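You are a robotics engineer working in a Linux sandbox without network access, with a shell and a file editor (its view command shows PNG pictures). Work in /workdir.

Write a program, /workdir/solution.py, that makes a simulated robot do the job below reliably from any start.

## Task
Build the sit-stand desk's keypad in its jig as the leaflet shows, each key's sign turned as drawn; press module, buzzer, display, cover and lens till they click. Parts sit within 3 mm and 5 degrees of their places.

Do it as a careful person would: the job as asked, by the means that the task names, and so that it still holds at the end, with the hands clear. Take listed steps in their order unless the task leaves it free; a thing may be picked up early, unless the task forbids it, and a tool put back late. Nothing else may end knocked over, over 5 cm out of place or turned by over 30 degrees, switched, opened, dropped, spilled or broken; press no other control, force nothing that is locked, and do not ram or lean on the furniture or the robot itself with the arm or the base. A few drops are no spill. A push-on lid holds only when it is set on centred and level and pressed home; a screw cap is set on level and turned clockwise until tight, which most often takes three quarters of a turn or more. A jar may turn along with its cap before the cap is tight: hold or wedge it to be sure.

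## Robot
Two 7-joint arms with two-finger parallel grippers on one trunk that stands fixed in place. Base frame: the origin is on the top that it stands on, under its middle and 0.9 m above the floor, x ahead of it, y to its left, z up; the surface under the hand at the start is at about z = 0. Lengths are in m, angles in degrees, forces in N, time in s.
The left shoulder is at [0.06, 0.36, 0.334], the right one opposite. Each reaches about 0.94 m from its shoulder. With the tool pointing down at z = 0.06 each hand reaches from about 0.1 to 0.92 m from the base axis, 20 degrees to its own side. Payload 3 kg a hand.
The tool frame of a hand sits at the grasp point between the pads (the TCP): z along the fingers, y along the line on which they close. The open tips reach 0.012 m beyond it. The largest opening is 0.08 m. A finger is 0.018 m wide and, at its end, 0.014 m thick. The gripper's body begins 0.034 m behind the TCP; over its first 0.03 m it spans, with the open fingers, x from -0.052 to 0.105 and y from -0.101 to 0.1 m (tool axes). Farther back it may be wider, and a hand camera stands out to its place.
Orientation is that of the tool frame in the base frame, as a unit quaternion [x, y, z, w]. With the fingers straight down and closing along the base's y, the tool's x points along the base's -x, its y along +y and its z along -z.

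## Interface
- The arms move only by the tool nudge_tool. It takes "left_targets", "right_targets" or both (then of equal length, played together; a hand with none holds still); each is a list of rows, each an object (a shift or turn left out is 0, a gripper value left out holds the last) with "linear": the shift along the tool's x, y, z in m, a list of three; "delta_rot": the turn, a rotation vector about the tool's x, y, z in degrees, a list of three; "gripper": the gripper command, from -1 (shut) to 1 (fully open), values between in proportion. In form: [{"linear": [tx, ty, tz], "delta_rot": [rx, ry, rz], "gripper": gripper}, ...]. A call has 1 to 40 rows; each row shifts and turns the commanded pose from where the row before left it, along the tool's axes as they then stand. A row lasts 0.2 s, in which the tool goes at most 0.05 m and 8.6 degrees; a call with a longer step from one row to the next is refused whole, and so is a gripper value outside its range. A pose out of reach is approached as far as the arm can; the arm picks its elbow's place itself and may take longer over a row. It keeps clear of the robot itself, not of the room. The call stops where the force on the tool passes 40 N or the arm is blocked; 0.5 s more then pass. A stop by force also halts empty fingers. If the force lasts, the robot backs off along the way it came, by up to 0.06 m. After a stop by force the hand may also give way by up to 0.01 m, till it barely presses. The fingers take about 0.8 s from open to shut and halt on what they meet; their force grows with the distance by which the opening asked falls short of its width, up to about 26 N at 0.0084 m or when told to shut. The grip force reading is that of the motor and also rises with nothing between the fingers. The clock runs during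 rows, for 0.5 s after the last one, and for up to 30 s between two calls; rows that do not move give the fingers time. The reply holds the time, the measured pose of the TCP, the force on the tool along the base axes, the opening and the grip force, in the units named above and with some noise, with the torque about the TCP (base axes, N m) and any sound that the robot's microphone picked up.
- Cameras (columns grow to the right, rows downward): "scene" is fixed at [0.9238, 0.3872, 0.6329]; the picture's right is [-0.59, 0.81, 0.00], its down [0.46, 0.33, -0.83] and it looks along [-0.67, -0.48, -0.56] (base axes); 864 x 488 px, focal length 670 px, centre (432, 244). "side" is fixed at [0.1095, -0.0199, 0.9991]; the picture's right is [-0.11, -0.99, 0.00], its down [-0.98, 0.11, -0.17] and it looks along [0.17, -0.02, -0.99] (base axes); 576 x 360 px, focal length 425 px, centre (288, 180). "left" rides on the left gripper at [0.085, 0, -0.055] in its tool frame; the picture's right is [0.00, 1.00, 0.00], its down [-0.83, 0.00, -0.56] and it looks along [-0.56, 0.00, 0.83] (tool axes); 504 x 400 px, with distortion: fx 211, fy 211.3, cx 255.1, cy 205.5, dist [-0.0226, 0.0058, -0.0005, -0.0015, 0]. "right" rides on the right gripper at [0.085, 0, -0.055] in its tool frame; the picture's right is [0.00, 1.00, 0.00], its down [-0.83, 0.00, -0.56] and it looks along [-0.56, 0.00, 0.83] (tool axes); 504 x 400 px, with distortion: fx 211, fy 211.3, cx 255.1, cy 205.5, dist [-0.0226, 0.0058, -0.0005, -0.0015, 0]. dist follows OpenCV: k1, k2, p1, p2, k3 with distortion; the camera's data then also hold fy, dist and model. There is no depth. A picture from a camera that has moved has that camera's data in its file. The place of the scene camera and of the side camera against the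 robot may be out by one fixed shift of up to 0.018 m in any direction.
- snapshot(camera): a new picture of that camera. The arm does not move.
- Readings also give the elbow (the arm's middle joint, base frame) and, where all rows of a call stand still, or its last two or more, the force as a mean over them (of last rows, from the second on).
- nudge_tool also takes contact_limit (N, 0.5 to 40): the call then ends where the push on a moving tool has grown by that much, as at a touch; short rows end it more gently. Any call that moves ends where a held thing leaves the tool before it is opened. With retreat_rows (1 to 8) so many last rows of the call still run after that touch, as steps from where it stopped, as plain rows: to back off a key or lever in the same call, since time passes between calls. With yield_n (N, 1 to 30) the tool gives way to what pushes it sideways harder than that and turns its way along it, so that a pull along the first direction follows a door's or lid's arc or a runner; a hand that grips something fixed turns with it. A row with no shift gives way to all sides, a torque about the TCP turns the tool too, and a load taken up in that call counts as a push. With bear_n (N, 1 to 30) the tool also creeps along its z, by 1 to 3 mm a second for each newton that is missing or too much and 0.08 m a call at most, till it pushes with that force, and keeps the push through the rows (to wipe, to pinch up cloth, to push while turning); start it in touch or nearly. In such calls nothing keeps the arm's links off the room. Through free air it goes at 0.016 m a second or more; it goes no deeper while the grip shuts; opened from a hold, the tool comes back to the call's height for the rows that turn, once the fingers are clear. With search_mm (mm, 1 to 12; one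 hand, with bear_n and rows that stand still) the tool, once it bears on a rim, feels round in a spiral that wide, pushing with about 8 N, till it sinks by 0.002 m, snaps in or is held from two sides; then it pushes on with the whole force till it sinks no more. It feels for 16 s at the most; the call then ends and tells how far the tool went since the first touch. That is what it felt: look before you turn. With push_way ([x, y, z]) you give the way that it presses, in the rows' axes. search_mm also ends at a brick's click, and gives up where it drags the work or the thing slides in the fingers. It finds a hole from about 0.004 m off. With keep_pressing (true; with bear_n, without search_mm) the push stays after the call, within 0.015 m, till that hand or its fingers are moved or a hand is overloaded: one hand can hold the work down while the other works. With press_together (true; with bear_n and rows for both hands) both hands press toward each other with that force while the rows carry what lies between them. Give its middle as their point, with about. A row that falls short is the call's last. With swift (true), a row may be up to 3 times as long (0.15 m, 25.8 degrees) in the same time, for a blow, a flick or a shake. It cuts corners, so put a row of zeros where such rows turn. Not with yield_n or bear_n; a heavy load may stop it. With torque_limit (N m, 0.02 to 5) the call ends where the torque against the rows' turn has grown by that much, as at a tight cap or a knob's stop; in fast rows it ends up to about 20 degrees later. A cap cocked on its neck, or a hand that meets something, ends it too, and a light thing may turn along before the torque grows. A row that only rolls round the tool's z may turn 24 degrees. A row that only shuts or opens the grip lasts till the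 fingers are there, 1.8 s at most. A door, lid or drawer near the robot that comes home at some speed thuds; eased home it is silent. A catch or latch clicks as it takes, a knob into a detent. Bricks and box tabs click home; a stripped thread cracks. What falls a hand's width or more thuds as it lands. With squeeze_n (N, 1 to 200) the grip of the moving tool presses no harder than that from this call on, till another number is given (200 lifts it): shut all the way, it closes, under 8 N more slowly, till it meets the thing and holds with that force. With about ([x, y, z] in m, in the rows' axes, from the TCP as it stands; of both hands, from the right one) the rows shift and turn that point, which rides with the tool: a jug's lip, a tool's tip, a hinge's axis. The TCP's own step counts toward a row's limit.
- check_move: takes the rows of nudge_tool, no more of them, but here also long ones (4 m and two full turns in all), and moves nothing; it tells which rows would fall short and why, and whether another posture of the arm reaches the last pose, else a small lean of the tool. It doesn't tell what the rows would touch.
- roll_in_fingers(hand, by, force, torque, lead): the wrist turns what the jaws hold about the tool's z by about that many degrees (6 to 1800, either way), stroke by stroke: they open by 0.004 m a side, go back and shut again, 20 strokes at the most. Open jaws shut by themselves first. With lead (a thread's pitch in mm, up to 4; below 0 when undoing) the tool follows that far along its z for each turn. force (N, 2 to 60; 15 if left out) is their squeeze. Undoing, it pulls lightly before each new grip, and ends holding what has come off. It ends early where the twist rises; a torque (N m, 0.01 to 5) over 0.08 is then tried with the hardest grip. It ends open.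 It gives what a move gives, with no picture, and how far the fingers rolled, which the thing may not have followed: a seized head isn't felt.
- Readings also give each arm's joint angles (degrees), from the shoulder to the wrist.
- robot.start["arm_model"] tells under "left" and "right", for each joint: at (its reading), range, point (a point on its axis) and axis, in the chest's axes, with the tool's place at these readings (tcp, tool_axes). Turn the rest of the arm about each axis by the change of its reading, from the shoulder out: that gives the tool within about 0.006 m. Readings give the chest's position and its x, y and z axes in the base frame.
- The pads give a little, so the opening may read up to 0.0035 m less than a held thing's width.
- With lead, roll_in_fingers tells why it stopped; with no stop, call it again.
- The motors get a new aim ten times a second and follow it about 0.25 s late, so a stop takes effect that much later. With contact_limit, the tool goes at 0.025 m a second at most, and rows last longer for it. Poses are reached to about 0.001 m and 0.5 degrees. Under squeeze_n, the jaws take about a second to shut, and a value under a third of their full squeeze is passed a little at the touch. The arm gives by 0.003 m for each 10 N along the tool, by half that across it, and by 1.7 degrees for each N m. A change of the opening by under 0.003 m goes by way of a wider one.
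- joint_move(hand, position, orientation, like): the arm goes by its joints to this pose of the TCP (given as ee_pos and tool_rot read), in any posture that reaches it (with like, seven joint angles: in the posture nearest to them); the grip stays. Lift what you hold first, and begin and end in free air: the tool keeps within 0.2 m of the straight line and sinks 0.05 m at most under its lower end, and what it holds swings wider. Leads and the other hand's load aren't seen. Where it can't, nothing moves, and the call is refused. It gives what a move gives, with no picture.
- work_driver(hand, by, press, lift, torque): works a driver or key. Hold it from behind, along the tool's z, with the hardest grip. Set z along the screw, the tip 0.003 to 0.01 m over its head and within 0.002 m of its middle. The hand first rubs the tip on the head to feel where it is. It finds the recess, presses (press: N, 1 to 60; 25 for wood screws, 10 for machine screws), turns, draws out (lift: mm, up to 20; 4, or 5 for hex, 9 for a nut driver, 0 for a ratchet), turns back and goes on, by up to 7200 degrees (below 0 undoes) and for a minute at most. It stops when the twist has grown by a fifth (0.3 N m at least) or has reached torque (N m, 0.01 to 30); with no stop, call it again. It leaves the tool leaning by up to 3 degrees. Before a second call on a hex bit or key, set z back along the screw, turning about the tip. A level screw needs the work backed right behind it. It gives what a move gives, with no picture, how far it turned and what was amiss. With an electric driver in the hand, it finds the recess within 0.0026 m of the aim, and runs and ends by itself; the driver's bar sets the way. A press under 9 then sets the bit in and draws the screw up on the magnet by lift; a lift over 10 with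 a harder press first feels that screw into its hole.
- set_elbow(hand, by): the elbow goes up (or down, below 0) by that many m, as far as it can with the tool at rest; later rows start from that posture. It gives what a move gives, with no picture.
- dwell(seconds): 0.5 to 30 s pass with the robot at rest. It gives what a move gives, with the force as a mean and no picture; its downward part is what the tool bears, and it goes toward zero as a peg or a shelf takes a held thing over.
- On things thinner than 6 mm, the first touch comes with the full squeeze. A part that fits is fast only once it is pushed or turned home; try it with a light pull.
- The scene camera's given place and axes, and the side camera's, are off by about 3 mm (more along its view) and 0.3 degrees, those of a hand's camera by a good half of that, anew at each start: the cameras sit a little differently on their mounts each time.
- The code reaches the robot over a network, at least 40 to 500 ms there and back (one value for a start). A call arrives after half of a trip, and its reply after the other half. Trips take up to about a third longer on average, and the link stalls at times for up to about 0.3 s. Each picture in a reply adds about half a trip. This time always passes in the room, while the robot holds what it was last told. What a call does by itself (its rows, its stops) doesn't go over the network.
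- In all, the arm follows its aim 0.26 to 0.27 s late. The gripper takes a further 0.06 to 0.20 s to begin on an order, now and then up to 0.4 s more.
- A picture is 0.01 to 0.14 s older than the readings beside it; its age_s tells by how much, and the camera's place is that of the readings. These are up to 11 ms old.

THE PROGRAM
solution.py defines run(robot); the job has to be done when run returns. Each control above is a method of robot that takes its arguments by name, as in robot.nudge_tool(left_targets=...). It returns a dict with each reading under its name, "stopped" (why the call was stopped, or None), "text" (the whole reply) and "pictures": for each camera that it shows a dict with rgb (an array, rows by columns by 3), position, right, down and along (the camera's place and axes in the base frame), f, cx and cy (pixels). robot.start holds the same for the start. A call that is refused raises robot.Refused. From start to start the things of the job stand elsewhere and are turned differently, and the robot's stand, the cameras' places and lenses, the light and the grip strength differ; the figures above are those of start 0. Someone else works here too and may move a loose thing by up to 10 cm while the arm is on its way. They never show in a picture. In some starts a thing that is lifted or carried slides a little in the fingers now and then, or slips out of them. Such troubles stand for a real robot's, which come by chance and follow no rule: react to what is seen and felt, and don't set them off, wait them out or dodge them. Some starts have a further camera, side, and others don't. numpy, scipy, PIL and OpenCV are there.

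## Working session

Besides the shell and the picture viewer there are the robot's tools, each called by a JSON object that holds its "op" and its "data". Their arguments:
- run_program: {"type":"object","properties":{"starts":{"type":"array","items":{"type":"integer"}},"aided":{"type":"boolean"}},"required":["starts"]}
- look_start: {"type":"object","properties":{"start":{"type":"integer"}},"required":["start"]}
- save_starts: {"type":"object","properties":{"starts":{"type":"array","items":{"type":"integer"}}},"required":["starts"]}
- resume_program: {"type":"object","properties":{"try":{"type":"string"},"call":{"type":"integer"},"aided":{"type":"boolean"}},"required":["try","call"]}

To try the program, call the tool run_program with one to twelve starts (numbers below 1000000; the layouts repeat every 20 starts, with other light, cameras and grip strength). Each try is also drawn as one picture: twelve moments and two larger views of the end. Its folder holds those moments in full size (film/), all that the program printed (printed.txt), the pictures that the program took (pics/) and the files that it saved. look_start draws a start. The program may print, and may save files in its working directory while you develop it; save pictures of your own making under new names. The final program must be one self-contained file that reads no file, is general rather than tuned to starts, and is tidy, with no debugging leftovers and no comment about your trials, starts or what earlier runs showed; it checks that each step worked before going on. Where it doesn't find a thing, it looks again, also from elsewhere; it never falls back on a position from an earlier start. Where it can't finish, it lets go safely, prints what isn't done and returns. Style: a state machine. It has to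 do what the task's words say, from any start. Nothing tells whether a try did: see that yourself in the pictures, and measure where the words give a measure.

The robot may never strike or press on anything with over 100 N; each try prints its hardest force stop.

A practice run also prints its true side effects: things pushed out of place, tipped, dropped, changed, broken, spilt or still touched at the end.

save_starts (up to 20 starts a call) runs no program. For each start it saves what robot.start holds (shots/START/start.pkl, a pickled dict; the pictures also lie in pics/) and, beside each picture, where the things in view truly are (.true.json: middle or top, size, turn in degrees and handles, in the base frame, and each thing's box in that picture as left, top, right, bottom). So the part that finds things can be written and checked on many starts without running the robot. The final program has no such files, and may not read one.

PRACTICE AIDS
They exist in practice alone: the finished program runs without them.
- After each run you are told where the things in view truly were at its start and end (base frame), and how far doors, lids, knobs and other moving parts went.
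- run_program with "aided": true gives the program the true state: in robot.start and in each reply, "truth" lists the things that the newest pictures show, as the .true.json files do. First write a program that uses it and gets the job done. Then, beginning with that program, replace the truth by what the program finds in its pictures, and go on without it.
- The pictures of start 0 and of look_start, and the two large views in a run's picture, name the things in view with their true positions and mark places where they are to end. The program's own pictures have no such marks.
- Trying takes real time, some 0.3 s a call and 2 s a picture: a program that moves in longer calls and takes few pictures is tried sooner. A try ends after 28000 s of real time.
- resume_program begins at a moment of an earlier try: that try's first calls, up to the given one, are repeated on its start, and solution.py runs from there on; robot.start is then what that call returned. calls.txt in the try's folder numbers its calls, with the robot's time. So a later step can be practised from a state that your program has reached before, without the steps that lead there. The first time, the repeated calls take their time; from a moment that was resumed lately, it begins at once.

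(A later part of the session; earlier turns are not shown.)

```bash
cd /workdir && cat src/c_vision.py src/d_search.py
```

```text
# ---------------------------------------------------------------- pictures and edge fitting

CAMERA = make_pose((0.085, 0, -0.055), turn(Y, -34.25) @ turn(Z, 90))
FULL_OPENING = 0.08
TIP = 12 * MM


def finger_blocks(opening):
    """The two fingers in the tool frame."""
    inner = opening / MM / 2
    return [Block.of((-wide, wide), (side * (inner + near), side * (inner + far)), span)
            for wide, near, far, span in ((9, 0, 14, (-7, 12)), (10, 6, 21, (-18, -3)), (11, 8, 28, (-34, -18)))
            for side in (-1, 1)]


@dataclass
class Mount:
    """What is known of one hand camera's errors."""
    error: np.ndarray = field(default_factory=lambda: np.zeros(7))      # shift, turn and scale in its own frame
    offsets: list = field(default_factory=list)                         # its stated places against the tool's
    white: np.ndarray = field(default_factory=lambda: np.ones(3))       # the table's colour in its pictures

    def balance(self, views):
        pixels = np.concatenate([view.rgb[:250:5, ::5].reshape(-1, 3) for view in views])
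        by_blue = pixels[np.argsort(pixels[:, 2] / (pixels[:, 0] + 1))]
        self.white = np.median(by_blue[len(pixels) // 12:len(pixels) // 3], axis=0)


def likeness(rgb, colour):
    """From 0 to 1: how much white-balanced pixels look like a colour, in shade or with some gloss."""
    rgb = np.maximum(rgb, 0) + 0.02
    hue = np.stack([np.log(rgb[..., 0] / rgb[..., 1]), np.log(rgb[..., 2] / rgb[..., 1])], -1)
    strength = np.hypot(*colour[:2])
    along = np.array(colour[:2]) / strength
    return np.exp(-((hue @ along - strength) / (0.08 + 0.35 * strength)) ** 2
                  - ((hue @ [-along[1], along[0]]) / (0.07 + 0.15 * strength)) ** 2
                  - ((np.log(rgb.mean(-1)) - colour[2]) / 0.8) ** 2)


def grain_of(rgb, faint):
    """Each spot's edge direction as a doubled angle, with a strength that levels off at 1."""
    tone = np.log(np.maximum(rgb, 0) + 0.1).astype(np.float32)
    slope = cv2.Sobel(tone, -1, 1, 0, scale=1 / 8) + 1j * cv2.Sobel(tone, -1, 0, 1, scale=1 / 8)
    doubled = (slope ** 2).sum(-1)
    doubled /= np.abs(doubled) + faint ** 2
    return np.stack([doubled.real, doubled.imag], -1)


class View:
    """One picture of a hand camera, with the pose of the tool that carried it."""

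    def __init__(self, picture, tool, opening, mount):
        self.rgb = cv2.GaussianBlur(np.asarray(picture['rgb'], np.float32), (0, 0), 0.5)
        axes = Rotation.from_matrix(np.c_[picture['right'], picture['down'], picture['along']])
        self.stated = make_pose(picture['position'], axes.as_matrix())
        self.focal = np.array([picture['f'], picture.get('fy', picture['f'])])
        self.centre = np.array([picture['cx'], picture['cy']])
        self.distortion = np.array(picture.get('dist', np.zeros(5)), float)
        self.mount = mount
        mount.offsets.append(self.stated[:3, 3] - (tool @ CAMERA)[:3, 3])
        self.remount()
        self.open = np.zeros(self.rgb.shape[:2], np.uint8)
        self.open[4:-4, 4:-4] = 1
        for block in [*finger_blocks(opening), Block.of((-24, 22), (-102, 102), (-60, -34))]:
            outline = self.project(block.at(self.tool, 1.0 * MM).skin(0.03))
            cv2.fillConvexPoly(self.open, cv2.convexHull(outline.round().astype(np.int32)), 0)

    def remount(self):
        """Takes over what the mount knows by now."""
        error, nominal = self.mount.error, shifted(self.stated, -np.median(self.mount.offsets, axis=0))
        self.tool = nominal @ inverse(CAMERA)
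        self.camera = nominal @ make_pose(error[:3], turn(error[3:6]))
        self.eye = self.camera[:3, 3]
        self.zoom = 1 + error[6]

    @cached_property
    def grain(self):
        return grain_of(self.rgb / self.mount.white, 0.12)

    def project(self, points):
        local = (np.asarray(points) - self.eye) @ self.camera[:3, :3]
        depth = np.maximum(local[..., 2], 1e-3)
        x, y = np.clip(local[..., 0] / depth, -3, 3), np.clip(local[..., 1] / depth, -3, 3)
        k1, k2, p1, p2, k3 = self.distortion
        r2 = np.minimum(x * x + y * y, 3)
        radial = 1 + r2 * (k1 + r2 * (k2 + r2 * k3))
        bent = np.stack([x * radial + 2 * p1 * x * y + p2 * (r2 + 2 * x * x),
                         y * radial + p1 * (r2 + 2 * y * y) + 2 * p2 * x * y], -1)
        return bent * self.focal * self.zoom + self.centre

    def rays(self, pixels):
        plain = (np.asarray(pixels, float).reshape(-1, 1, 2) - self.centre) / (self.focal * self.zoom)
        ideal = cv2.undistortPoints(plain, np.eye(3), self.distortion)[:, 0]
        return unit(np.c_[ideal, np.ones(len(ideal))] @ self.camera[:3, :3].T)

    def sample(self, pixels):
        pixels = np.asarray(pixels, np.float32)
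        return cv2.remap(self.rgb, pixels[..., 0], pixels[..., 1], cv2.INTER_CUBIC, None, cv2.BORDER_REPLICATE)

    def colours(self, points):
        pixels = self.project(points if points.ndim == 3 else points[None])
        return self.sample(pixels).reshape(points.shape) / self.mount.white

    def shows(self, points, blocks=()):
        pixels = np.clip(self.project(points).round().astype(int), 0, np.array(self.open.shape[::-1]) - 1)
        shown = self.open[pixels[..., 1], pixels[..., 0]] > 0
        for block in blocks:
            shown &= ~block.hides(points, self.eye)
        return shown

    def outline(self, shape, pose, blocks):
        """A shape's edge points that show in the picture, their pixels and the way the edges run there."""
        points, tangents = shape.seen_from(apply(inverse(pose), self.eye))
        shown = self.shows(apply(pose, points), blocks)
        pixels = self.project(apply(pose, points[shown]))
        return points[shown], pixels, unit(self.project(apply(pose, (points + 1e-4 * tangents)[shown])) - pixels)

    def find_edges(self, pixels, along, reach):
        """Looks across each model edge: where the picture's edge lies, its normal and its strength."""
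        normals = np.c_[-along[:, 1], along[:, 0]]
        steps = np.arange(-reach - 1, reach + 1.01, 0.25)
        across = pixels[:, None] + normals[:, None] * steps[:, None]
        profile = sum(self.sample(across + k * along[:, None]) for k in (-1, 0, 1)) / 3
        slope = np.linalg.norm(profile[:, 4:] - profile[:, :-4], axis=2)
        before, middle, after = slope[:, :-2], slope[:, 1:-1], slope[:, 2:]
        steps = steps[3:-3]
        peaks = np.where((middle > before) & (middle >= after), middle, 0)
        best = np.arange(len(pixels)), (np.sqrt(peaks) * np.exp(-(steps / reach) ** 2)).argmax(1)
        bend = np.minimum(before[best] - 2 * middle[best] + after[best], -1e-6)
        offsets = steps[best[1]] + 0.25 * np.clip(0.5 * (before[best] - after[best]) / bend, -1, 1)
        return pixels + normals * offsets[:, None], normals, peaks[best]


@dataclass
class Fit:
    pose: np.ndarray
    score: float
    count: int

    @property
    def evidence(self):
        """Grows with each edge point that is found and falls with each one that is missing."""
        return self.count * (self.score - 0.3)


def slide(shape, start, views, reach, blocks=(), axes=(X, Y)):
    """Tries all shifts along two axes up to a reach, for where the pictures' edges run most like the shape's."""
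    centre = apply(start, shape.centre)
    step = min(np.linalg.norm(view.eye - centre) / view.focal[0] for view in views)
    ticks = np.linspace(-reach, reach, 2 * int(reach / step) + 1)
    shifts = np.stack(np.meshgrid(ticks, ticks), -1).reshape(-1, 2) @ axes
    total, count = np.zeros(len(shifts)), 0
    for view in views:
        _, pixels, along = view.outline(shape, start, blocks)
        if len(pixels):
            moved = pixels + (view.project(centre + shifts) - view.project(centre))[:, None]
            doubled = -(along @ [1, 1j]) ** 2
            grain = cv2.remap(view.grain, moved.astype(np.float32), None, cv2.INTER_LINEAR)
            total += grain.reshape(len(shifts), -1) @ np.c_[doubled.real, doubled.imag].ravel()
            count += len(pixels)
    return Fit(shifted(start, shifts[total.argmax()]), total.max() / max(count, 1), count)


def fit_shape(shape, start, views, freedom, reaches=(5, 3, 2, 1.5), blocks=(), axes=np.eye(3), mount=None):
    """Moves a shape until its edges lie on the pictures' edges.

    freedom holds how far it may plausibly be from start: three shifts (mm) and three turns
    (degrees) along axes. If mount is given, the camera's mount is fitted too.
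    The score is the share of the edge points that found a clear edge right under them.
    """
    scale = np.r_[np.array(freedom[:3]) * MM, freedom[3:]]
    if mount is not None:
        scale = np.r_[scale, [3 * MM] * 3, [0.3] * 3, 0.002]
        first_error = mount.error
    pivot = apply(start, shape.centre)

    def pose_for(state):
        change = state * scale
        if mount is not None:
            mount.error = first_error + change[6:]
            for view in views:
                view.remount()
        rotation = turn(axes @ change[3:6])
        return make_pose(pivot - rotation @ pivot + axes @ change[:3], rotation) @ start

    def misses(state):
        pose = pose_for(state)
        return np.concatenate([((view.project(apply(pose, points)) - found) * normals).sum(1)
                               for view, points, found, normals in matches])

    state = np.zeros(len(scale))
    for reach in reaches:
        pose, matches, strengths = pose_for(state), [], []
        for view in views:
            points, pixels, along = view.outline(shape, pose, blocks)
            if len(points):
                found, normals, strength = view.find_edges(pixels, along, reach)
                matches.append((view, points, found, normals))
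                strengths.append(strength)
        if not matches:
            return Fit(pose, 0.0, 0)
        trust = np.clip((np.concatenate(strengths) - 2) / 8, 0, 1)
        miss = misses(state)
        slopes = np.stack([(misses(state + step) - miss) / 1e-3 for step in 1e-3 * np.eye(len(state))], 1)
        change = np.zeros(len(state))
        for width in (reach / 2, reach / 3, reach / 4, reach / 4):
            weights = trust / (1 + ((miss + slopes @ change) / width) ** 2) / (2 * width) ** 2
            weighted = slopes.T * weights
            change = -np.linalg.solve(weighted @ slopes + np.eye(len(state)), weighted @ miss + state)
        state = state + change
    score = np.mean(trust * np.exp(-(misses(state) / 0.8) ** 2))
    return Fit(pose_for(state), float(score), len(trust))


# ---------------------------------------------------------------- finding things in pictures

CUBE_TURNS = Rotation.create_group('O').as_matrix().round()
LEAFLET_SIZE = (420, 320)


@dataclass(eq=False)
class Thing:
    kind: Kind
    pose: np.ndarray
    score: float = 0.0

    @property
    def centre(self):
        return apply(self.pose, self.kind.shape.centre)

    def blocks(self, grow=0.0):
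        return self.kind.shape.blocks_at(self.pose, grow)

    def distance_to(self, other):
        points = np.r_[apply(self.pose, self.kind.shape.skin), [self.centre]]
        return min(block.distance(points).min() for block in other.blocks())

    def overlaps(self, other):
        return min(self.distance_to(other), other.distance_to(self)) < -2.5 * MM


class TopView:
    """Pictures laid flat on one level; each spot comes from the picture that sees it most steeply."""
    CELL = 1.5 * MM
    FLATTEST = 0.55

    def __init__(self, views, level, around=None, reach=0.22):
        middles = np.array([view.eye[:2] for view in views] if around is None else [around[:2]])
        self.level = level
        self.low = np.maximum(middles.min(0) - reach, (0.06, -0.6))
        high = np.minimum(middles.max(0) + reach, (0.6, 0.6))
        xs, ys = (np.arange(a, b, self.CELL) for a, b in zip(self.low, high))
        points = np.stack(np.broadcast_arrays(xs[None], ys[:, None], level), -1)
        self.rgb = np.ones(points.shape, np.float32)
        self.grain = np.zeros((*points.shape[:2], 2), np.float32)
        self.eyes = np.zeros(points.shape) + Z
        steepest = np.full(points.shape[:2], self.FLATTEST)
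        for view in views:
            shown = cv2.erode(view.shows(points).astype(np.uint8), np.ones((3, 3)))
            steep = shown * unit(view.eye - points)[..., 2]
            rgb, better = view.colours(points).astype(np.float32), steep > steepest
            self.rgb[better], self.eyes[better], steepest[better] = rgb[better], view.eye, steep[better]
            self.grain[better] = grain_of(rgb, 0.1)[better]
        self.grain = cv2.GaussianBlur(self.grain, (0, 0), 0.7)
        self.seen = steepest > self.FLATTEST

    def place(self, cells):
        return self.low + np.asarray(cells) * self.CELL

    def match(self, shape, rotation):
        """For each spot, how well the shape's outline fits with its centre there."""
        points, tangents = shape.seen_from(shape.centre + rotation.T @ [0.02, 0.02, 1])
        cells = np.round((points - shape.centre) @ rotation[:2].T / self.CELL).astype(int)
        doubled = -(tangents @ rotation[:2].T @ [1, 1j]) ** 2
        reach = np.abs(cells).max(0)
        stencil = np.zeros(2 * reach[::-1] + 1, complex)
        np.add.at(stencil, tuple((cells + reach).T[::-1]), doubled / np.abs(doubled).sum())
        return sum(cv2.filter2D(self.grain[..., i], -1, part.astype(np.float32), borderType=cv2.BORDER_CONSTANT)
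                   for i, part in enumerate((stencil.real, stencil.imag)))

    def candidates(self, kind, rest, count, taken=()):
        """The likeliest sightings (eye, point, rotation) of a thing that lies with one of its sides up."""
        size = np.abs(rest) @ kind.shape.size
        if abs(size[0] - size[1]) > 2 * MM:
            period = 180 if kind.small else kind.period
        else:
            period = 90 if kind.period else 1
        yaws = np.arange(0, period, min(15, 0.4 / size[:2].max()))
        matches = np.array([self.match(kind.shape, turn(Z, yaw) @ rest) for yaw in yaws])
        width = int(size[:2].min() / self.CELL) | 1
        colour = cv2.blur(cv2.dilate(likeness(self.rgb, kind.colour).astype(np.float32), np.ones((5, 5))), (width, width))
        score = matches.max(0) * np.sqrt(np.clip(colour / 0.5, 0.1, 1))
        for block in taken:
            outline = (block.skin(0.01)[:, :2] - self.low) / self.CELL
            cv2.fillConvexPoly(score, cv2.convexHull(outline.round().astype(np.int32)), 0)
        peaks = np.argwhere((score == cv2.dilate(score, np.ones((width, width)))) & (score > 0.08))
        peaks = sorted(peaks, key=lambda cell: -score[tuple(cell)])[:count]
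        return [(self.eyes[row, column], np.r_[self.place((column, row)), self.level],
                 turn(Z, yaws[matches[:, row, column].argmax()]) @ rest) for row, column in peaks]


def locate_mat(views):
    top = TopView(views, MAT_TOP)
    mask = ((likeness(top.rgb, MAT_COLOUR) > 0.4) & top.seen).astype(np.uint8)
    _, labels, stats, _ = cv2.connectedComponentsWithStats(cv2.morphologyEx(mask, cv2.MORPH_OPEN, np.ones((5, 5))))
    large = 1 + np.flatnonzero(stats[1:, cv2.CC_STAT_AREA] * top.CELL ** 2 > 0.04 ** 2)
    if not len(large):
        return None
    centre, size, yaw = cv2.minAreaRect(np.argwhere(np.isin(labels, large))[:, ::-1].astype(np.float32))
    return Block(flat_pose([*top.place(centre), MAT_TOP - 1], yaw), np.r_[(np.array(size) + 1) * top.CELL / 2, 1])


def locate_leaflet(first, second):
    """The leaflet's stand as a block behind its printed face, from two pictures of it."""
    sift = cv2.SIFT_create(contrastThreshold=0.015)
    (spots1, marks1), (spots2, marks2) = (
        sift.detectAndCompute(cv2.cvtColor(view.rgb, cv2.COLOR_RGB2GRAY).astype(np.uint8), view.open)
        for view in (first, second))
    pairs = [a for a, b in cv2.BFMatcher().knnMatch(marks1, marks2, k=2) if a.distance < 0.85 * b.distance]
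    rays1 = first.rays([spots1[pair.queryIdx].pt for pair in pairs])
    rays2 = second.rays([spots2[pair.trainIdx].pt for pair in pairs])
    across, base = np.cross(rays1, rays2), second.eye - first.eye
    lengths = (np.cross(base, rays2) * across).sum(1) / ((across ** 2).sum(1) + 1e-12)
    points = first.eye + rays1 * lengths[:, None]
    points = points[(np.abs(unit(across) @ base) < 3 * MM) & (lengths > 0) & (lengths < 0.7) & (points[:, 2] > 0.03)]
    if len(points) < 12:
        return None
    triples = points[np.random.default_rng(0).integers(len(points), size=(500, 3))]
    normals = unit(np.cross(triples[:, 1] - triples[:, 0], triples[:, 2] - triples[:, 0]))
    near = np.abs(normals @ points.T - (normals * triples[:, 0]).sum(1, keepdims=True)) < 3 * MM
    face = points[near[(near.sum(1) * (np.abs(normals[:, 0]) > 0.5)).argmax()]]
    if len(face) < 12:
        return None
    normal = np.linalg.svd(face - face.mean(0))[2][2]
    normal *= np.sign(normal[0])
    sideways = unit(np.cross(Z, normal))
    pose = make_pose(face.mean(0), np.c_[normal, sideways, np.cross(normal, sideways)])
    span = apply(inverse(pose), face)[:, 1] / MM
    foot = -pose[2, 3] / pose[2, 2] / MM
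    width, height = LEAFLET_SIZE
    return Block.of((0, 100), (span.max() - width, span.min() + width), (foot, foot + height)).at(pose)


def rests_of(kind):
    """The ways in which a thing can lie, the flat one first."""
    if not kind.small:
        return [np.eye(3)]
    square = abs(kind.shape.size[0] - kind.shape.size[1]) < MM
    return [np.eye(3), turn(X, 90)] + ([] if square else [turn(Y, 90)])


@cache
def lookalikes(kind):
    """The turns that leave a thing's rough outline as it is, but not the thing itself."""
    found = []
    for rotation in sorted(CUBE_TURNS, key=lambda r: -np.trace(r) - 10 * r[2, 2]):
        same_outline = abs(rotation[2, 2]) == 1 and np.allclose(np.abs(rotation) @ kind.shape.size, kind.shape.size)
        is_new = all((other.T @ rotation)[2, 2] < 1 or wrap(yaw_of(other.T @ rotation), kind.period or 90)
                     for other in found)
        if same_outline and is_new and (rotation[2, 2] > 0 or kind.small or kind is FRAME):
            found.append(rotation)
    return found


def colour_share(kind, pose, views, blocks=()):
    """From 0 to 1: how well the better half of a thing's surface shows its colour."""
    points = apply(pose, kind.body.at(np.eye(4), -min(1.2 * MM, kind.body.half.min())).skin(kind.body.half.max() / 4))
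    shares = []
    for view in views:
        shown = points[view.shows(points, blocks)]
        if len(shown) > 5:
            values = np.sort(likeness(view.colours(shown), kind.colour))
            shares.append(values[len(values) // 2:].mean())
    return max(shares, default=0.0)


def best_views(point, views, count=3):
    shown = [view for view in views if view.shows(point + 5 * MM * np.array([X, -X, Y, -Y])).all()]
    return sorted(shown, key=lambda view: np.linalg.norm(view.eye - point))[:count]


def lies_flat(pose):
    return np.abs(pose[2, :3]).max() > 0.999


def recognise(kind, starts, views, blocks=(), reach=6 * MM):
    """The thing of a kind that best explains the pictures near some rough poses."""
    shape = kind.shape
    slid = [slide(shape, shape.turned(start, rotation), views, reach, blocks)
            for start in starts for rotation in lookalikes(kind)]
    fits = [fit_shape(shape, rough.pose, views,
                      (2, 2, 0.2, 0.02, 0.02, 6) if lies_flat(rough.pose) else (2, 2, 1.5, 6, 6, 6), (3, 2, 1.5), blocks)
            for rough in sorted(slid, key=lambda fit: -fit.evidence)[:6]]
    fit = max(fits, key=lambda fit: fit.evidence * (1.1 if lies_flat(fit.pose) else 1))
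    freer = fit_shape(shape, fit.pose, views, (1, 1, 1, 4, 4, 3), (2, 1.5), blocks)
    if freer.score > fit.score + 0.06:
        fit = freer
    return Thing(kind, fit.pose, fit.score * min(1.0, 0.3 + 1.4 * colour_share(kind, fit.pose, views, blocks)))
```

```bash
cd /workdir && cat src/e_bench.py src/f_arm.py
```

```text
# ---------------------------------------------------------------- the work place

TABLE = Block.of((-1000, 2000), (-2000, 2000), (-1000, TABLE_TOP / MM))
MAST = [Block.of((-30, 70), (-50, 50), (0, 50), round=True), Block.of((-5, 45), (-25, 25), (0, 900), round=True),
        Block.of((0, 97), (-27, 27), (100, 130))]
HAND = [Block.of((-24, 24), (-102, 102), (-50, -34)), Block.of((-33, 33), (-102, 102), (-110, -50)),
        Block.of((-52, -28), (-18, 18), (-82, -46)), Block.of((30, 112), (-26, 26), (-100, -46)),
        Block.of((-55, 55), (-55, 55), (-260, -100), round=True)]
SEARCH_ORDER = [(BOARD, COVER, FRAME), (LENS, SIT, STAND, DOME), (DISPLAY, MODULE, ARROW, BUZZER)]
FOUND = 0.47        # the least score at which a thing counts as seen


@cache
def hand_skin(opening_mm):
    """Points over the fingers and, with a margin, over the rest of the hand."""
    return np.concatenate([block.skin(2.5 * MM) for block in finger_blocks(opening_mm * MM)]
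                          + [block.at(np.eye(4), 3 * MM).skin(9 * MM) for block in HAND])


def hand_points(opening, held=None, grip=None):
    points = hand_skin(round(opening / MM))
    return points if held is None else np.r_[points, apply(grip, held.kind.shape.skin)]


def is_clear(points, blocks, margin):
    for block in blocks:
        top = block.pose[2, 3] + np.abs(block.pose[2, :3]) @ block.half
        low = points[points[:, 2] < top + margin]
        if len(low) and block.distance(low).min() < margin:
            return False
    return True


class Bench:
    """What is known of the work place."""

    def __init__(self):
        self.mat = self.leaflet = self.jig = None
        self.risers = []
        self.loose = []
        self.built = {}         # for each step that is done, its part
        self.mistaken = []      # things that a closer look did not bear out

    def assembly(self):
        return [] if self.jig is None else [Thing(JIG, self.jig), *self.built.values()]

    def place_of(self, step):
        """Where a step's part belongs, going by the part that guides it."""
        keypad = self.jig
        for other, thing in self.built.items():
            if thing.kind is step.guide:
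                keypad = thing.pose @ inverse(other.pose)
        return flat_pose([*keypad[:2, 3], BOARD_SEAT], yaw_of(keypad)) @ step.pose

    def line_up(self, guide, views, blocks):
        """Measures a guide anew, since the keypad has some play in its jig."""
        for thing in self.built.values():
            if thing.kind is guide:
                others = [block for other in self.built.values() if other is not thing for block in other.blocks(MM)]
                fit = fit_shape(guide.shape, thing.pose, views, (1, 1, 0.05, 0.02, 0.02, 0.3), (3, 2, 1.5), blocks + others)
                if fit.count > 40 and fit.score > 0.55:
                    thing.pose = fit.pose

    def measure_placed(self, step, views):
        """The part of a step as it lies at its place."""
        kind, shape = step.kind, step.kind.shape
        self.line_up(step.guide, views, shape.blocks_at(self.place_of(step), 2 * MM))
        place = self.place_of(step)
        blocks = [block for other, thing in self.built.items()
                  if other is not step and thing.kind not in (BOARD, COVER) for block in thing.blocks()]

        def fit_from(start):
            return fit_shape(shape, slide(shape, start, views, 2 * MM, blocks).pose, views,
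                             (1, 1, 1, 3, 3, 2), (3, 2, 1.5), blocks)

        fit = max((fit_from(shifted(place, rise * MM * Z)) for rise in (0, 2, 4, 6)),
                  key=lambda fit: fit.score - 10 * abs(fit.pose[2, 3] - place[2, 3]))
        turned = [fit_from(shape.turned(fit.pose, rotation)) for rotation in lookalikes(kind)[1:] if rotation[2, 2] > 0]
        fit = max([fit] + [other for other in turned if other.score > fit.score + 0.05], key=lambda fit: fit.score)
        return Thing(kind, fit.pose, fit.score * min(1.0, 0.3 + 1.4 * colour_share(kind, fit.pose, views, blocks)))

    def record(self, step, pose):
        """Notes a step as done, with its part lying level at its seat."""
        height = self.place_of(step)[2, 3]
        self.built[step] = Thing(step.kind, flat_pose([*pose[:2, 3], height], yaw_of(pose)))

    def offset(self, step, thing):
        """How far a thing is from a step's place: sideways, upward, and its turn or tilt in degrees."""
        pose = inverse(self.place_of(step)) @ thing.pose
        yaw = wrap(yaw_of(pose), step.kind.period) if step.kind.period else 0
        return np.linalg.norm(pose[:2, 3]), pose[2, 3], max(abs(yaw), tilt_of(pose))

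    def solids(self, but=None, grow=0.0):
        """The blocks of the jig and of all parts."""
        return [block for thing in self.assembly() + self.loose if thing is not but
                for block in thing.blocks(grow if thing in self.loose else 0.0)]

    def obstacles(self, but=None):
        standing = [block.at(np.eye(4), 3 * MM) for block in [*MAST, self.leaflet] if block]
        return [block for block in [TABLE, self.mat] if block] + self.risers + standing + self.solids(but, 1 * MM)

    def missing(self):
        kinds = [step.kind for step in STEPS if step not in self.built]
        for thing in self.loose:
            if thing.kind in kinds:
                kinds.remove(thing.kind)
        return kinds

    def beyond_mat(self, place):
        """How far a place lies outside the mat's outline, and the direction away from the mat."""
        distances = self.mat.distance(np.r_[place[:2], -1] + MM * np.array([NEITHER, X, Y]))
        return distances[0], unit(np.r_[distances[1:] - distances[0], 0])

    def supports(self, kind, place, but=None):
        """The levels and slopes on which a thing may rest at a place."""
        radius = kind.shape.size.max() / 2 + 4 * MM
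        slopes = (12, 24) if kind.small else (4, 9)
        beyond, outward = self.beyond_mat(place)
        found = []
        if beyond < radius:
            found += [(MAT_TOP, NEITHER)] + [(MAT_TOP + RISER, NEITHER)] * (kind in RISERS)
        if beyond > -radius:
            found.append((TABLE_TOP, NEITHER))
        if abs(beyond) < radius:
            found += [(TABLE_TOP, np.cross(Z, outward) * slope) for slope in slopes]
        tops = {round(block.pose[2, 3] + block.half[2], 3) for block in self.solids(but) + self.risers
                if block.distance(np.r_[place[:2], block.pose[2, 3]][None])[0] < 0.6 * radius}
        found += [(top, NEITHER) for top in tops]
        if tops:
            found += [(level, axis * slopes[0] * 1.5) for level in (found[0][0], *sorted(tops)[:2])
                      for axis in (X, Y, -X, -Y)]
        return found

    def restings(self, kind, eye, point, rotation, but=None):
        """The poses in which a thing may rest whose top is seen from an eye toward a point."""
        poses = []
        for level, slope in self.supports(kind, point, but):
            leaning = turn(slope) @ rotation
            top = 2 * apply(kind.shape.resting(point, leaning, level), kind.shape.centre)[2] - level
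            place = eye + (point - eye) * (eye[2] - top) / (eye[2] - point[2])
            poses.append(kind.shape.resting(place, leaning, level))
        return poses

    def guesses(self, kind, count, views, top, taken):
        sightings = [sighting for rest in rests_of(kind) for sighting in top.candidates(kind, rest, count, taken)]
        return [recognise(kind, self.restings(kind, eye, point, rotation), best_views(point, views))
                for eye, point, rotation in sightings if best_views(point, views)]

    def find_jig(self, views):
        """The jig's rough pose, from single pictures, since the cameras are not yet matched to each other."""
        fits = [fit_shape(JIG.shape, make_pose(point, rotation), [view], (4, 4, 3, 0.5, 0.5, 2), (6, 4, 3, 2, 1.5))
                for _, point, rotation in TopView(views, JIG_TOP).candidates(JIG, np.eye(3), 3, [self.leaflet])
                for view in best_views(point, views)]
        best = max(fits, key=lambda fit: fit.evidence, default=None)
        if best is None or best.score < 0.55:
            return None
        return flat_pose([*best.pose[:2, 3], JIG_TOP], -90 + wrap(yaw_of(best.pose) + 90, 180))

    def search(self, views, kinds, on_things=False):
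        """Looks for one thing for each entry of kinds, and adds those that it finds."""
        top, kinds = TopView(views, 17 * MM), list(kinds)
        for group in SEARCH_ORDER:
            covered = [thing for thing in self.assembly() + self.loose if not on_things or thing.kind.small]
            taken = [self.leaflet] + [block for thing in covered for block in thing.blocks(-2 * MM * on_things)]
            guesses = [guess for kind in group if kind in kinds
                       for guess in self.guesses(kind, kinds.count(kind) + 1 + 2 * kind.small, views, top, taken)]
            for guess in sorted(guesses, key=lambda guess: -guess.score):
                others = [thing for thing in self.assembly() + self.loose if thing.kind is not FRAME or not on_things]
                others += [thing for thing in self.mistaken if thing.kind is guess.kind]
                if guess.score > FOUND and guess.kind in kinds and not any(map(guess.overlaps, others)):
                    kinds.remove(guess.kind)
                    self.add(guess)

    def add(self, thing):
        self.loose.append(thing)
        if thing.kind in RISERS and abs(thing.pose[2, 3] - MAT_TOP - RISER) < 2 * MM and tilt_of(thing.pose) < 2:
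            if self.beyond_mat(thing.centre)[0] < 0 and np.linalg.norm(thing.centre - self.jig[:3, 3]) > 0.06:
                self.risers += [block.at(thing.pose) for block in RISERS[thing.kind]]

    def measure(self, thing, views):
        """Measures a loose thing anew, from close pictures. Tells whether it is still there."""
        kind, centre = thing.kind, thing.centre
        blocks = self.solids(but=thing)
        upright = [turn(Z, yaw_of(thing.pose))] if tilt_of(thing.pose) < 45 else []
        starts = [thing.pose] + [kind.shape.resting(centre, rotation, level) for rotation in upright
                                 for level, slope in self.supports(kind, centre, thing) if not slope.any()]
        best = recognise(kind, starts, views, blocks, 4 * MM)
        if best.score < 0.6 or tilt_of(best.pose) > 5:
            top = TopView(views, centre[2] + kind.shape.size[2] / 2, centre, kind.shape.size[0] / 2 + 0.03)
            for rest in rests_of(kind):
                for eye, point, rotation in top.candidates(kind, rest, 1, self.solids(but=thing)):
                    guess = recognise(kind, self.restings(kind, eye, point, rotation, thing), views, blocks, 4 * MM)
                    if guess.score > best.score + 0.03:
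                        best = guess
        thing.pose, thing.score = best.pose, best.score
        return best.score > FOUND

    def drop_vanished(self, views):
        """Forgets the loose things that the pictures should show and do not."""
        for thing in list(self.loose):
            near = [view for view in best_views(thing.centre, views) if np.linalg.norm(view.eye - thing.centre) < 0.2]
            if near:
                fit = fit_shape(thing.kind.shape, thing.pose, near, (2, 2, 1, 2, 2, 3), blocks=self.solids(but=thing))
                if fit.count > 30 and fit.score < 0.25:
                    self.loose.remove(thing)


# ---------------------------------------------------------------- arms

DOWN = np.diag([-1.0, 1.0, -1.0])
GIVE = 0.3 * MM         # of the arm, along the tool, for each newton
WRIST_BACK, WRIST_ASIDE = 0.21, 0.088       # where the wrist lies from the TCP
FOLDED, STRETCHED = 0.215, 0.8              # how near to the shoulder and how far from it the wrist gets


class Trouble(Exception):
    """A step did not go as planned; the job takes it up again."""


def tool_pose(position, yaw, pitch=0.0):
    """The tool pointing down; a pitch above zero lifts the camera's side."""
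    return make_pose(position, turn(Z, yaw) @ turn(Y, pitch) @ DOWN)


def looking_at(point, yaw, pitch, distance):
    """The tool pose from which the hand's camera looks straight at a point."""
    tool = tool_pose(NEITHER, yaw, pitch)
    return shifted(tool, point - apply(tool @ CAMERA, distance * Z))


def backed_off(tool, distance):
    return shifted(tool, -distance * tool[:3, 2])


class Arm:
    """One arm: keeps track of its commanded pose and turns poses into rows."""

    def __init__(self, robot, side):
        self.robot, self.side = robot, side
        self.sign = 1 if side == 'left' else -1
        start = robot.start
        self.shoulder = np.array(start['chest position']) + start['arm_model'][side]['point'][0]
        self.rest = tool_pose((0.3, 0.62 * self.sign, 0.2), 0)
        self.mount = Mount()
        self.clicks = 0
        self.read(start)
        self.aim, self.width = self.pose, self.opening

    def read(self, reply):
        self.stopped = reply.get('stopped') or ''
        self.pose = make_pose(reply[self.side + '_ee_pos'],
                              Rotation.from_quat(reply[self.side + '_tool_rot']).as_matrix())
        self.opening = reply[self.side + '_opening']
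        self.force = np.array(reply[self.side + '_force'])
        self.clicks += sum(str(reply.get('heard')).count(sound) for sound in ('snap', 'click'))

    @property
    def resting(self):
        return gap_between(self.pose, self.rest)[0] < 0.03

    def wrist(self, pose):
        """A pose as yaw, lean and twist; the yaw is counted the way that the wrist can get there."""
        lean = swing(-Z, pose[:3, 2])
        yaw = yaw_of(make_pose(rotation=turn(-lean) @ pose[:3, :3] @ DOWN))
        reach = pose[:3, 3] - self.shoulder
        middle = np.degrees(np.arctan2(reach[1], reach[0])) - 45 * self.sign
        return middle + wrap(yaw - middle), lean, abs(wrap(yaw - middle))

    def effort(self, pose):
        """How awkward a pose is for the arm; beyond 10 it is not worth trying."""
        reach = apply(pose, -WRIST_BACK * Z) - self.shoulder
        bases = self.shoulder[:2] * [[1, 1], [1, -1]]

        def passes(post):
            along = np.clip((post - bases[0]) @ reach[:2] / (reach[:2] @ reach[:2]), 0, 1)
            return np.linalg.norm(bases[0] + along * reach[:2] - post)

        fold = (reach @ reach + WRIST_ASIDE ** 2 - FOLDED ** 2) / (
            2 * WRIST_ASIDE * np.linalg.norm(np.cross(reach, pose[:3, 2])) + 1e-9)
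        if fold < 0.6 or np.linalg.norm(reach) > STRETCHED or passes(MAST[1].pose[:2, 3]) < 0.1:
            return np.inf
        room = np.linalg.norm(apply(pose, hand_points(FULL_OPENING))[:, None, :2] - bases, axis=2).min()
        tightness = (max(0, 1 - fold) / 0.2, max(0, 0.1 - room) / 0.008, max(0, 0.195 - passes(bases[1])) / 0.018)
        return (np.square(tightness).sum() + (self.wrist(pose)[2] / 150) ** 4
                + ((np.linalg.norm(reach[:2]) - 0.44) / 0.3) ** 2)

    def course(self, start, goal):
        """Points from start to goal: a straight line, bent where it comes near the arm's own base."""
        points = np.linspace(start, goal, 41) - self.shoulder
        radii = np.hypot(points[:, 0], points[:, 1])
        points[:, :2] *= np.maximum(1, min(0.33, radii[0], radii[-1]) / radii)[:, None]
        return points + self.shoulder

    def path(self, start, goals, step, turn_step=7.5):
        poses = []
        for goal in goals:
            (yaw0, lean0, _), (yaw1, lean1, _) = self.wrist(start), self.wrist(goal)
            distance, angle = gap_between(start, goal)
            if angle < 30 and distance < 0.1:
                yaw1 = yaw0 + wrap(yaw1 - yaw0)
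            course = self.course(start[:3, 3], goal[:3, 3])
            length = 40 * np.linalg.norm(np.diff(course, axis=0), axis=1).max()
            sweep = abs(yaw1 - yaw0) + np.linalg.norm(lean1 - lean0)
            count = max(1, int(np.ceil(max(length / step, sweep / turn_step) - 1e-6)))
            for t in np.arange(1, count + 1) / count:
                rotation = turn(lean0 + t * (lean1 - lean0)) @ turn(Z, yaw0 + t * (yaw1 - yaw0)) @ DOWN
                poses.append(make_pose([np.interp(40 * t, np.arange(41), c) for c in course.T], rotation))
            start = goal
        return poses

    @staticmethod
    def rows(start, poses):
        steps = [inverse(a) @ b for a, b in zip([start] + poses, poses)]
        return [{'linear': s[:3, 3].tolist(), 'delta_rot': turn_of(s[:3, :3]).tolist()} for s in steps]

    def send(self, rows, end, **options):
        """Runs rows that should end at a pose. Tells whether they did."""
        reply = self.robot.nudge_tool(**{self.side + '_targets': rows}, **options)
        self.read(reply)
        distance, angle = gap_between(self.pose, end)
        self.aim = end if not self.stopped and distance < 3 * MM and angle < 1 else self.pose
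        return not self.stopped and distance < 12 * MM and angle < 4

    def move(self, *goals, step=0.04, **options):
        poses = self.path(self.aim, goals, step)
        for first in range(0, len(poses), 40):
            piece = poses[first:first + 40]
            if not self.send(self.rows(self.aim, piece), piece[-1], **options):
                return False
        return True

    def can_reach(self, *goals):
        paths = (self.path(self.aim, goals, 0.04 * scale, 7.5 * scale) for scale in (1, 2, 4, 8))
        rows = self.rows(self.aim, next(poses for poses in paths if len(poses) <= 40))
        try:
            reply = self.robot.check_move(**{self.side + '_targets': rows})
        except self.robot.Refused:
            return False
        return 'short' not in reply['text']

    def raise_elbow(self):
        self.read(self.robot.set_elbow(hand=self.side, by=0.3))

    def settle(self, goal, gains=(0.7, 0.45, 0.3)):
        """Brings the tool onto a goal close by. It lands with some scatter, so the corrections fade."""
        for gain in gains:
            miss = goal[:3, 3] - self.pose[:3, 3]
            twist = turn_of(goal[:3, :3] @ self.pose[:3, :3].T)
            self.move(make_pose(self.aim[:3, 3] + gain * miss, turn(gain * twist) @ self.aim[:3, :3]))

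    def feel(self, shift, limit=3, step=2 * MM):
        """Shifts the tool slowly. Tells whether it got there without a touch."""
        return self.move(shifted(self.aim, shift), step=step, contact_limit=limit)

    def bear(self, force, shifts=(NEITHER,) * 8, **options):
        """Pushes along the fingers with a force while the tool shifts, then eases off where it has got to."""
        self.send([{'linear': (shift @ self.aim[:3, :3]).tolist()} for shift in shifts], self.aim,
                  bear_n=force, **options)
        if not self.stopped:
            push = max(0.0, -self.force @ self.pose[:3, 2])
            self.send([{'linear': [0, 0, -GIVE * push]}], self.pose)

    def wiggle(self, centre, radius):
        """Bears lightly on the work and circles round a place, so that a part on a rim drops in."""
        circle = [centre + radius * turn(Z, angle) @ X for angle in range(0, 361, 30)]
        self.bear(3, np.diff([self.pose[:3, 3], *[centre] * 3, *circle, *[centre] * 3], axis=0) * [1, 1, 0])

    def set_width(self, width):
        self.width = float(np.clip(width, 0, FULL_OPENING))
        self.send([{'gripper': 2 * self.width / FULL_OPENING - 1}, {}, {}], self.aim)

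    def look(self):
        picture = self.robot.snapshot(camera=self.side)['pictures'][self.side]
        return View(picture, self.pose, self.width, self.mount)
```

```bash
cd /workdir && cat src/g_plan.py
```

```text
# ---------------------------------------------------------------- planning grasps and routes

HOVER = 35 * MM                 # how far from a grasp the hand stops to look
CARRY_HEIGHT = 46 * MM          # of the lowest point of hand and load
PITCHES = np.arange(-26, 51, 2)
LEANS = (0, -26, -18, -10, 10, 20, 30, 38, 44, 49)
ASIDES = (-30, -26, -15, 15, 26, 30)
WIDEST = 0.066
PAD = 9 * MM                    # half the width of a finger


@dataclass(eq=False)
class Plan:
    arm: Arm
    thing: Thing
    grasp: np.ndarray
    opening: float                      # of the fingers as they come down
    cost: float
    seat: np.ndarray = None             # the thing's pose on the keypad; None if it is only to be laid down better
    seating: np.ndarray = None          # the tool's pose as it puts the thing in
    bar: float = 0                      # the width of a bar by which the thing is taken

    @property
    def tools(self):
        return [self.grasp] if self.seat is None else [self.seating, self.grasp]


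def upright_grasp(kind, yaw):
    """The tool's pose in the frame of a part that it holds from above."""
    return tool_pose((0, 0, kind.tips * MM + TIP), yaw)


def grip_of(thing, tool):
    """The thing's pose in the tool frame once the pads have squared it."""
    grip = inverse(tool) @ thing.pose
    axes = grip[:3, :3].T
    if thing.kind.body.round and abs(axes[2, 1]) < 0.7:
        axis = Y - axes[2] * axes[2, 1]
    else:
        axis = max([*axes, *-axes], key=lambda axis: axis[1])
    rotation, centre = turn(swing(axis, Y)), apply(grip, thing.kind.shape.centre)
    return make_pose(centre * [1, 0, 1] - rotation @ centre, rotation) @ grip


def width_in(kind, grip, inset=0.0):
    """How wide a thing is between the pads, or between the pads less a rim."""
    points = apply(grip, kind.shape.skin)
    between = (np.abs(points[:, 0]) < PAD - inset) & (points[:, 2] < TIP - inset)
    return 2 * np.abs(points[between, 1]).max(initial=0)


def best_pitch(grip):
    """The pitch at which the hand lays a held thing down most nearly upright, and the tilt that remains."""
    ups = np.sin(np.radians(PITCHES)) * grip[0, 2] - np.cos(np.radians(PITCHES)) * grip[2, 2]
    tilts = np.degrees(np.arccos(np.clip(ups, -1, 1)))
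    best = (tilts + 0.2 * np.abs(PITCHES)).argmin()
    return PITCHES[best], tilts[best]


def inward(pose):
    """The pose moved to the open middle of the work place."""
    return make_pose((0.37, np.clip(pose[1, 3], -0.2, 0.2), pose[2, 3]), pose[:3, :3])


def closing_lines(thing):
    """The directions along which the fingers can close on a thing, each with a cost."""
    axes = thing.pose[:3, :3].T
    if not thing.kind.body.round:
        exact = [axis for axis, size in zip(axes, thing.kind.shape.size) if size < WIDEST]
    elif abs(axes[2, 2]) > 0.8:
        exact = [turn(axes[2], angle) @ axes[0] for angle in range(0, 180, 15)]
    else:
        exact = [unit(np.cross(Z, axes[2])), axes[2]]
    lines = []
    for line in exact:
        level = unit(line * [1, 1, 0])
        if abs(line[2]) < 0.55:
            lines += [(line, 0.0)] + [(level, 1.0)] * int(abs(line[2]) > 0.1)
            if not thing.kind.body.round or abs(axes[2, 2]) <= 0.8:
                lines += [(turn(Z, skew) @ level, 4.0) for skew in (-18, 18)]
    return lines


class Planner:
    """Finds grasps, places and routes that touch nothing."""

    def __init__(self, bench, arms):
        self.bench, self.arms = bench, arms

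    def fits(self, tool, opening, obstacles, held=None, grip=None, margin=0.4 * MM):
        return is_clear(apply(tool, hand_points(opening, held, grip)), obstacles, margin)

    def opening_for(self, thing, grasp, obstacles):
        """How far to open the fingers for a grasp; None if there is no room for it."""
        width = width_in(thing.kind, inverse(grasp) @ thing.pose)
        closed = width_in(thing.kind, grip_of(thing, grasp))
        for opening in (width + 14 * MM, width + 7 * MM):
            if (opening <= FULL_OPENING and self.fits(grasp, opening, obstacles + thing.blocks())
                    and self.fits(backed_off(grasp, HOVER), opening, obstacles)
                    and all(self.fits(grasp, less, obstacles) for less in np.linspace(closed, width, 3))):
                return opening
        return None

    def detour(self, arm, grasp):
        """The cost of getting to a grasp from where the arm is."""
        distance, angle = gap_between(arm.pose, backed_off(grasp, HOVER))
        if distance < 0.012 and angle < 12:
            return -1.5 + angle / 20
        return 0.5 * distance + angle / 500 + 0.4 * arm.resting

    def has_room(self, step, tool, width):
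        """Whether the hand can let a part go at its place."""
        lifted = shifted(tool, Z * MM * max(0, step.floor + 1 - step.kind.tips))
        return width < WIDEST and self.fits(lifted, width + 6 * MM, self.bench.obstacles())

    def seatings(self, step):
        """The yaws, in the part's frame, at which the hand has room to put it in, with the tool's pose."""
        grasps = {yaw: upright_grasp(step.kind, yaw) for yaw in (0, 90, 180, 270)}
        return {yaw: self.bench.place_of(step) @ grasp for yaw, grasp in grasps.items()
                if self.has_room(step, self.bench.place_of(step) @ grasp, width_in(step.kind, inverse(grasp)))}

    def direct_plans(self, step, things):
        """Plans in which the hand takes a part and puts it straight in, the best first.

        Where room is short, the hand grips a little higher, or sets down aside of a long part.
        """
        kind, seatings, plans = step.kind, self.seatings(step), []
        offsets = [np.array([0, aside, -lift]) for aside in ((0,) if kind.small else (0, -7, 7, -11, 11))
                   for lift in (0, 0.8, 1.6)]
        for thing in [thing for thing in things if tilt_of(thing.pose) < 35]:
            obstacles = self.bench.obstacles(but=thing)
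            for yaw in range(0, 360, 90 if kind.period else 15):
                yaws = [other for other in seatings if not kind.period or (other - yaw) % kind.period == 0]
                for offset in offsets if yaws else ():
                    grasp = thing.pose @ upright_grasp(kind, yaw) @ make_pose(offset * MM)
                    opening = self.opening_for(thing, grasp, obstacles)
                    if opening:
                        tight = opening < width_in(kind, inverse(grasp) @ thing.pose) + 10 * MM
                        cost = np.abs(offset) @ [0, 0.2, 1] + 0.5 * tight
                        plans += [Plan(arm, thing, grasp, opening,
                                       cost + arm.effort(grasp) + self.detour(arm, grasp)
                                       + arm.effort(seatings[other]) + 0.5 * (other % 180 != 0),
                                       step.pose @ flat_pose(NEITHER, other - yaw), seatings[other])
                                  for arm in self.arms for other in yaws
                                  if arm.effort(grasp) < 4 and arm.effort(seatings[other]) < 10]
                        break
        return sorted(plans, key=lambda plan: plan.cost)

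    def bar_plans(self, things):
        """Plans in which the fingers reach into two key holes, to shift a long part by the bar between them."""
        plans, opening = [], 20 * MM
        for thing, arm, yaw in itertools.product(things, self.arms, (90, 270)):
            if thing.kind in BARS and tilt_of(thing.pose) < 15:
                at, width = BARS[thing.kind]
                grasp = thing.pose @ make_pose(at * X) @ upright_grasp(thing.kind, yaw)
                if arm.effort(grasp) < 10 and self.fits(grasp, opening, self.bench.obstacles(but=thing)):
                    cost = arm.effort(grasp) + self.detour(arm, grasp)
                    plans.append(Plan(arm, thing, grasp, opening, cost, bar=width))
        return sorted(plans, key=lambda plan: plan.cost)

    def shifting_plans(self, things, asides=(0,)):
        """Plans in which the hand takes a thing any way it can, to lay it down free and more upright.

        With the hand set aside of the thing (mm), one finger sweeps it to the middle as the fingers close.
        """
        options = []
        for thing in things:
            small, length = thing.kind.small, thing.kind.shape.size[0]
            for (line, cost), sign, pitch, share in itertools.product(
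                    closing_lines(thing), (1, -1), LEANS if small else (0,),
                    (0,) if small else (0, -0.15, 0.15, -0.3, 0.3)):
                across = sign * line
                along = turn(across, pitch) @ unit(across * across[2] - Z)
                front = np.cross(across, along)
                point = apply(thing.pose, thing.kind.body.pose[:3, 3] + share * length * X)
                middle = make_pose(point + 0.8 * PAD * front * front[2], np.c_[front, across, along])
                laying, tilt = best_pitch(grip_of(thing, middle))
                cost += max(0, tilt - 15) / 5 + (abs(pitch) + abs(laying)) / 60 + 6 * abs(share)
                for arm, aside in itertools.product(self.arms, asides):
                    tool = shifted(middle, aside * MM * across)
                    effort = arm.effort(backed_off(tool, 9 * MM))
                    if effort < 10:
                        effort += abs(aside) / 15 + self.detour(arm, backed_off(tool, 9 * MM))
                        options.append((cost + effort, arm, thing, tool))
        for cost, arm, thing, tool in sorted(options, key=lambda option: option[0]):
            obstacles = self.bench.obstacles(but=thing)
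            for depth in (6, 8.5, 10, 11.2, 12.2, 13):
                grasp = backed_off(tool, depth * MM)
                grip = grip_of(thing, grasp)
                if width_in(thing.kind, grip, 1 * MM) > width_in(thing.kind, grip) - 1 * MM > 0:
                    opening = self.opening_for(thing, grasp, obstacles)
                    if opening:
                        yield Plan(arm, thing, grasp, opening, cost)
                        break

    def layings(self, arm, held, grip, opening):
        """Tool poses that lay a held thing down on a free spot of the mat, the best first."""
        bench, shape = self.bench, held.kind.shape
        spots = np.array([[x, y, MAT_TOP + 4 * MM] for x in np.arange(0.28, 0.45, 0.015)
                          for y in np.arange(-0.24, 0.25, 0.02)])
        room = np.min([block.distance(spots) for block in bench.solids() + bench.risers + [bench.leaflet]]
                      + [-bench.mat.distance(spots - Z) + 0.02], axis=0)
        worth = np.minimum(room, 0.06) - 0.1 * np.abs(spots[:, :2] - (0.36, 0.05 * arm.sign)).sum(1)
        pitch = best_pitch(grip)[0]
        things = [block for block in bench.obstacles() if block is not TABLE and block is not bench.mat]
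        for spot in spots[np.argsort(-worth)[:60]]:
            poses = []
            for yaw in range(0, 360, 45 if held.kind.small else 90):
                tool = tool_pose(NEITHER, yaw, pitch)
                tool = shifted(tool, spot - apply(tool @ grip, shape.centre))
                lowest = apply(tool, hand_points(opening, held, grip))[:, 2].min()
                poses.append(shifted(tool, Z * (MAT_TOP - lowest)))
            for tool in sorted(poses, key=arm.effort)[:4]:
                corners = apply(tool @ grip, shape.skin)
                if (bench.mat.distance(corners - Z).max() < -3 * MM
                        and self.fits(tool, opening + 0.01, things, held, grip, margin=4 * MM)):
                    yield tool

    def routes(self, arm, goal, opening, held=None, grip=None):
        """Lists of poses by which the hand gets to a goal, the lowest and shortest first."""
        points, obstacles = hand_points(opening, held, grip), self.bench.obstacles()

        def raised(pose, height):
            return shifted(pose, Z * max(0, height - apply(pose, points)[:, 2].min()))

        for height in CARRY_HEIGHT + np.array([0, 0.03, 0.09]) + 0.02 * (held is not None and not held.kind.small):
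            first, last = raised(arm.aim, height), raised(goal, height)
            for by_way in ([], [inward(first)], [inward(last)], [inward(first), inward(last)]):
                if all(is_clear(apply(pose, points), obstacles, 4 * MM)
                       for pose in arm.path(first, [*by_way, last], 0.025, 12)[:-1]):
                    yield [first, *by_way, last, goal]
```

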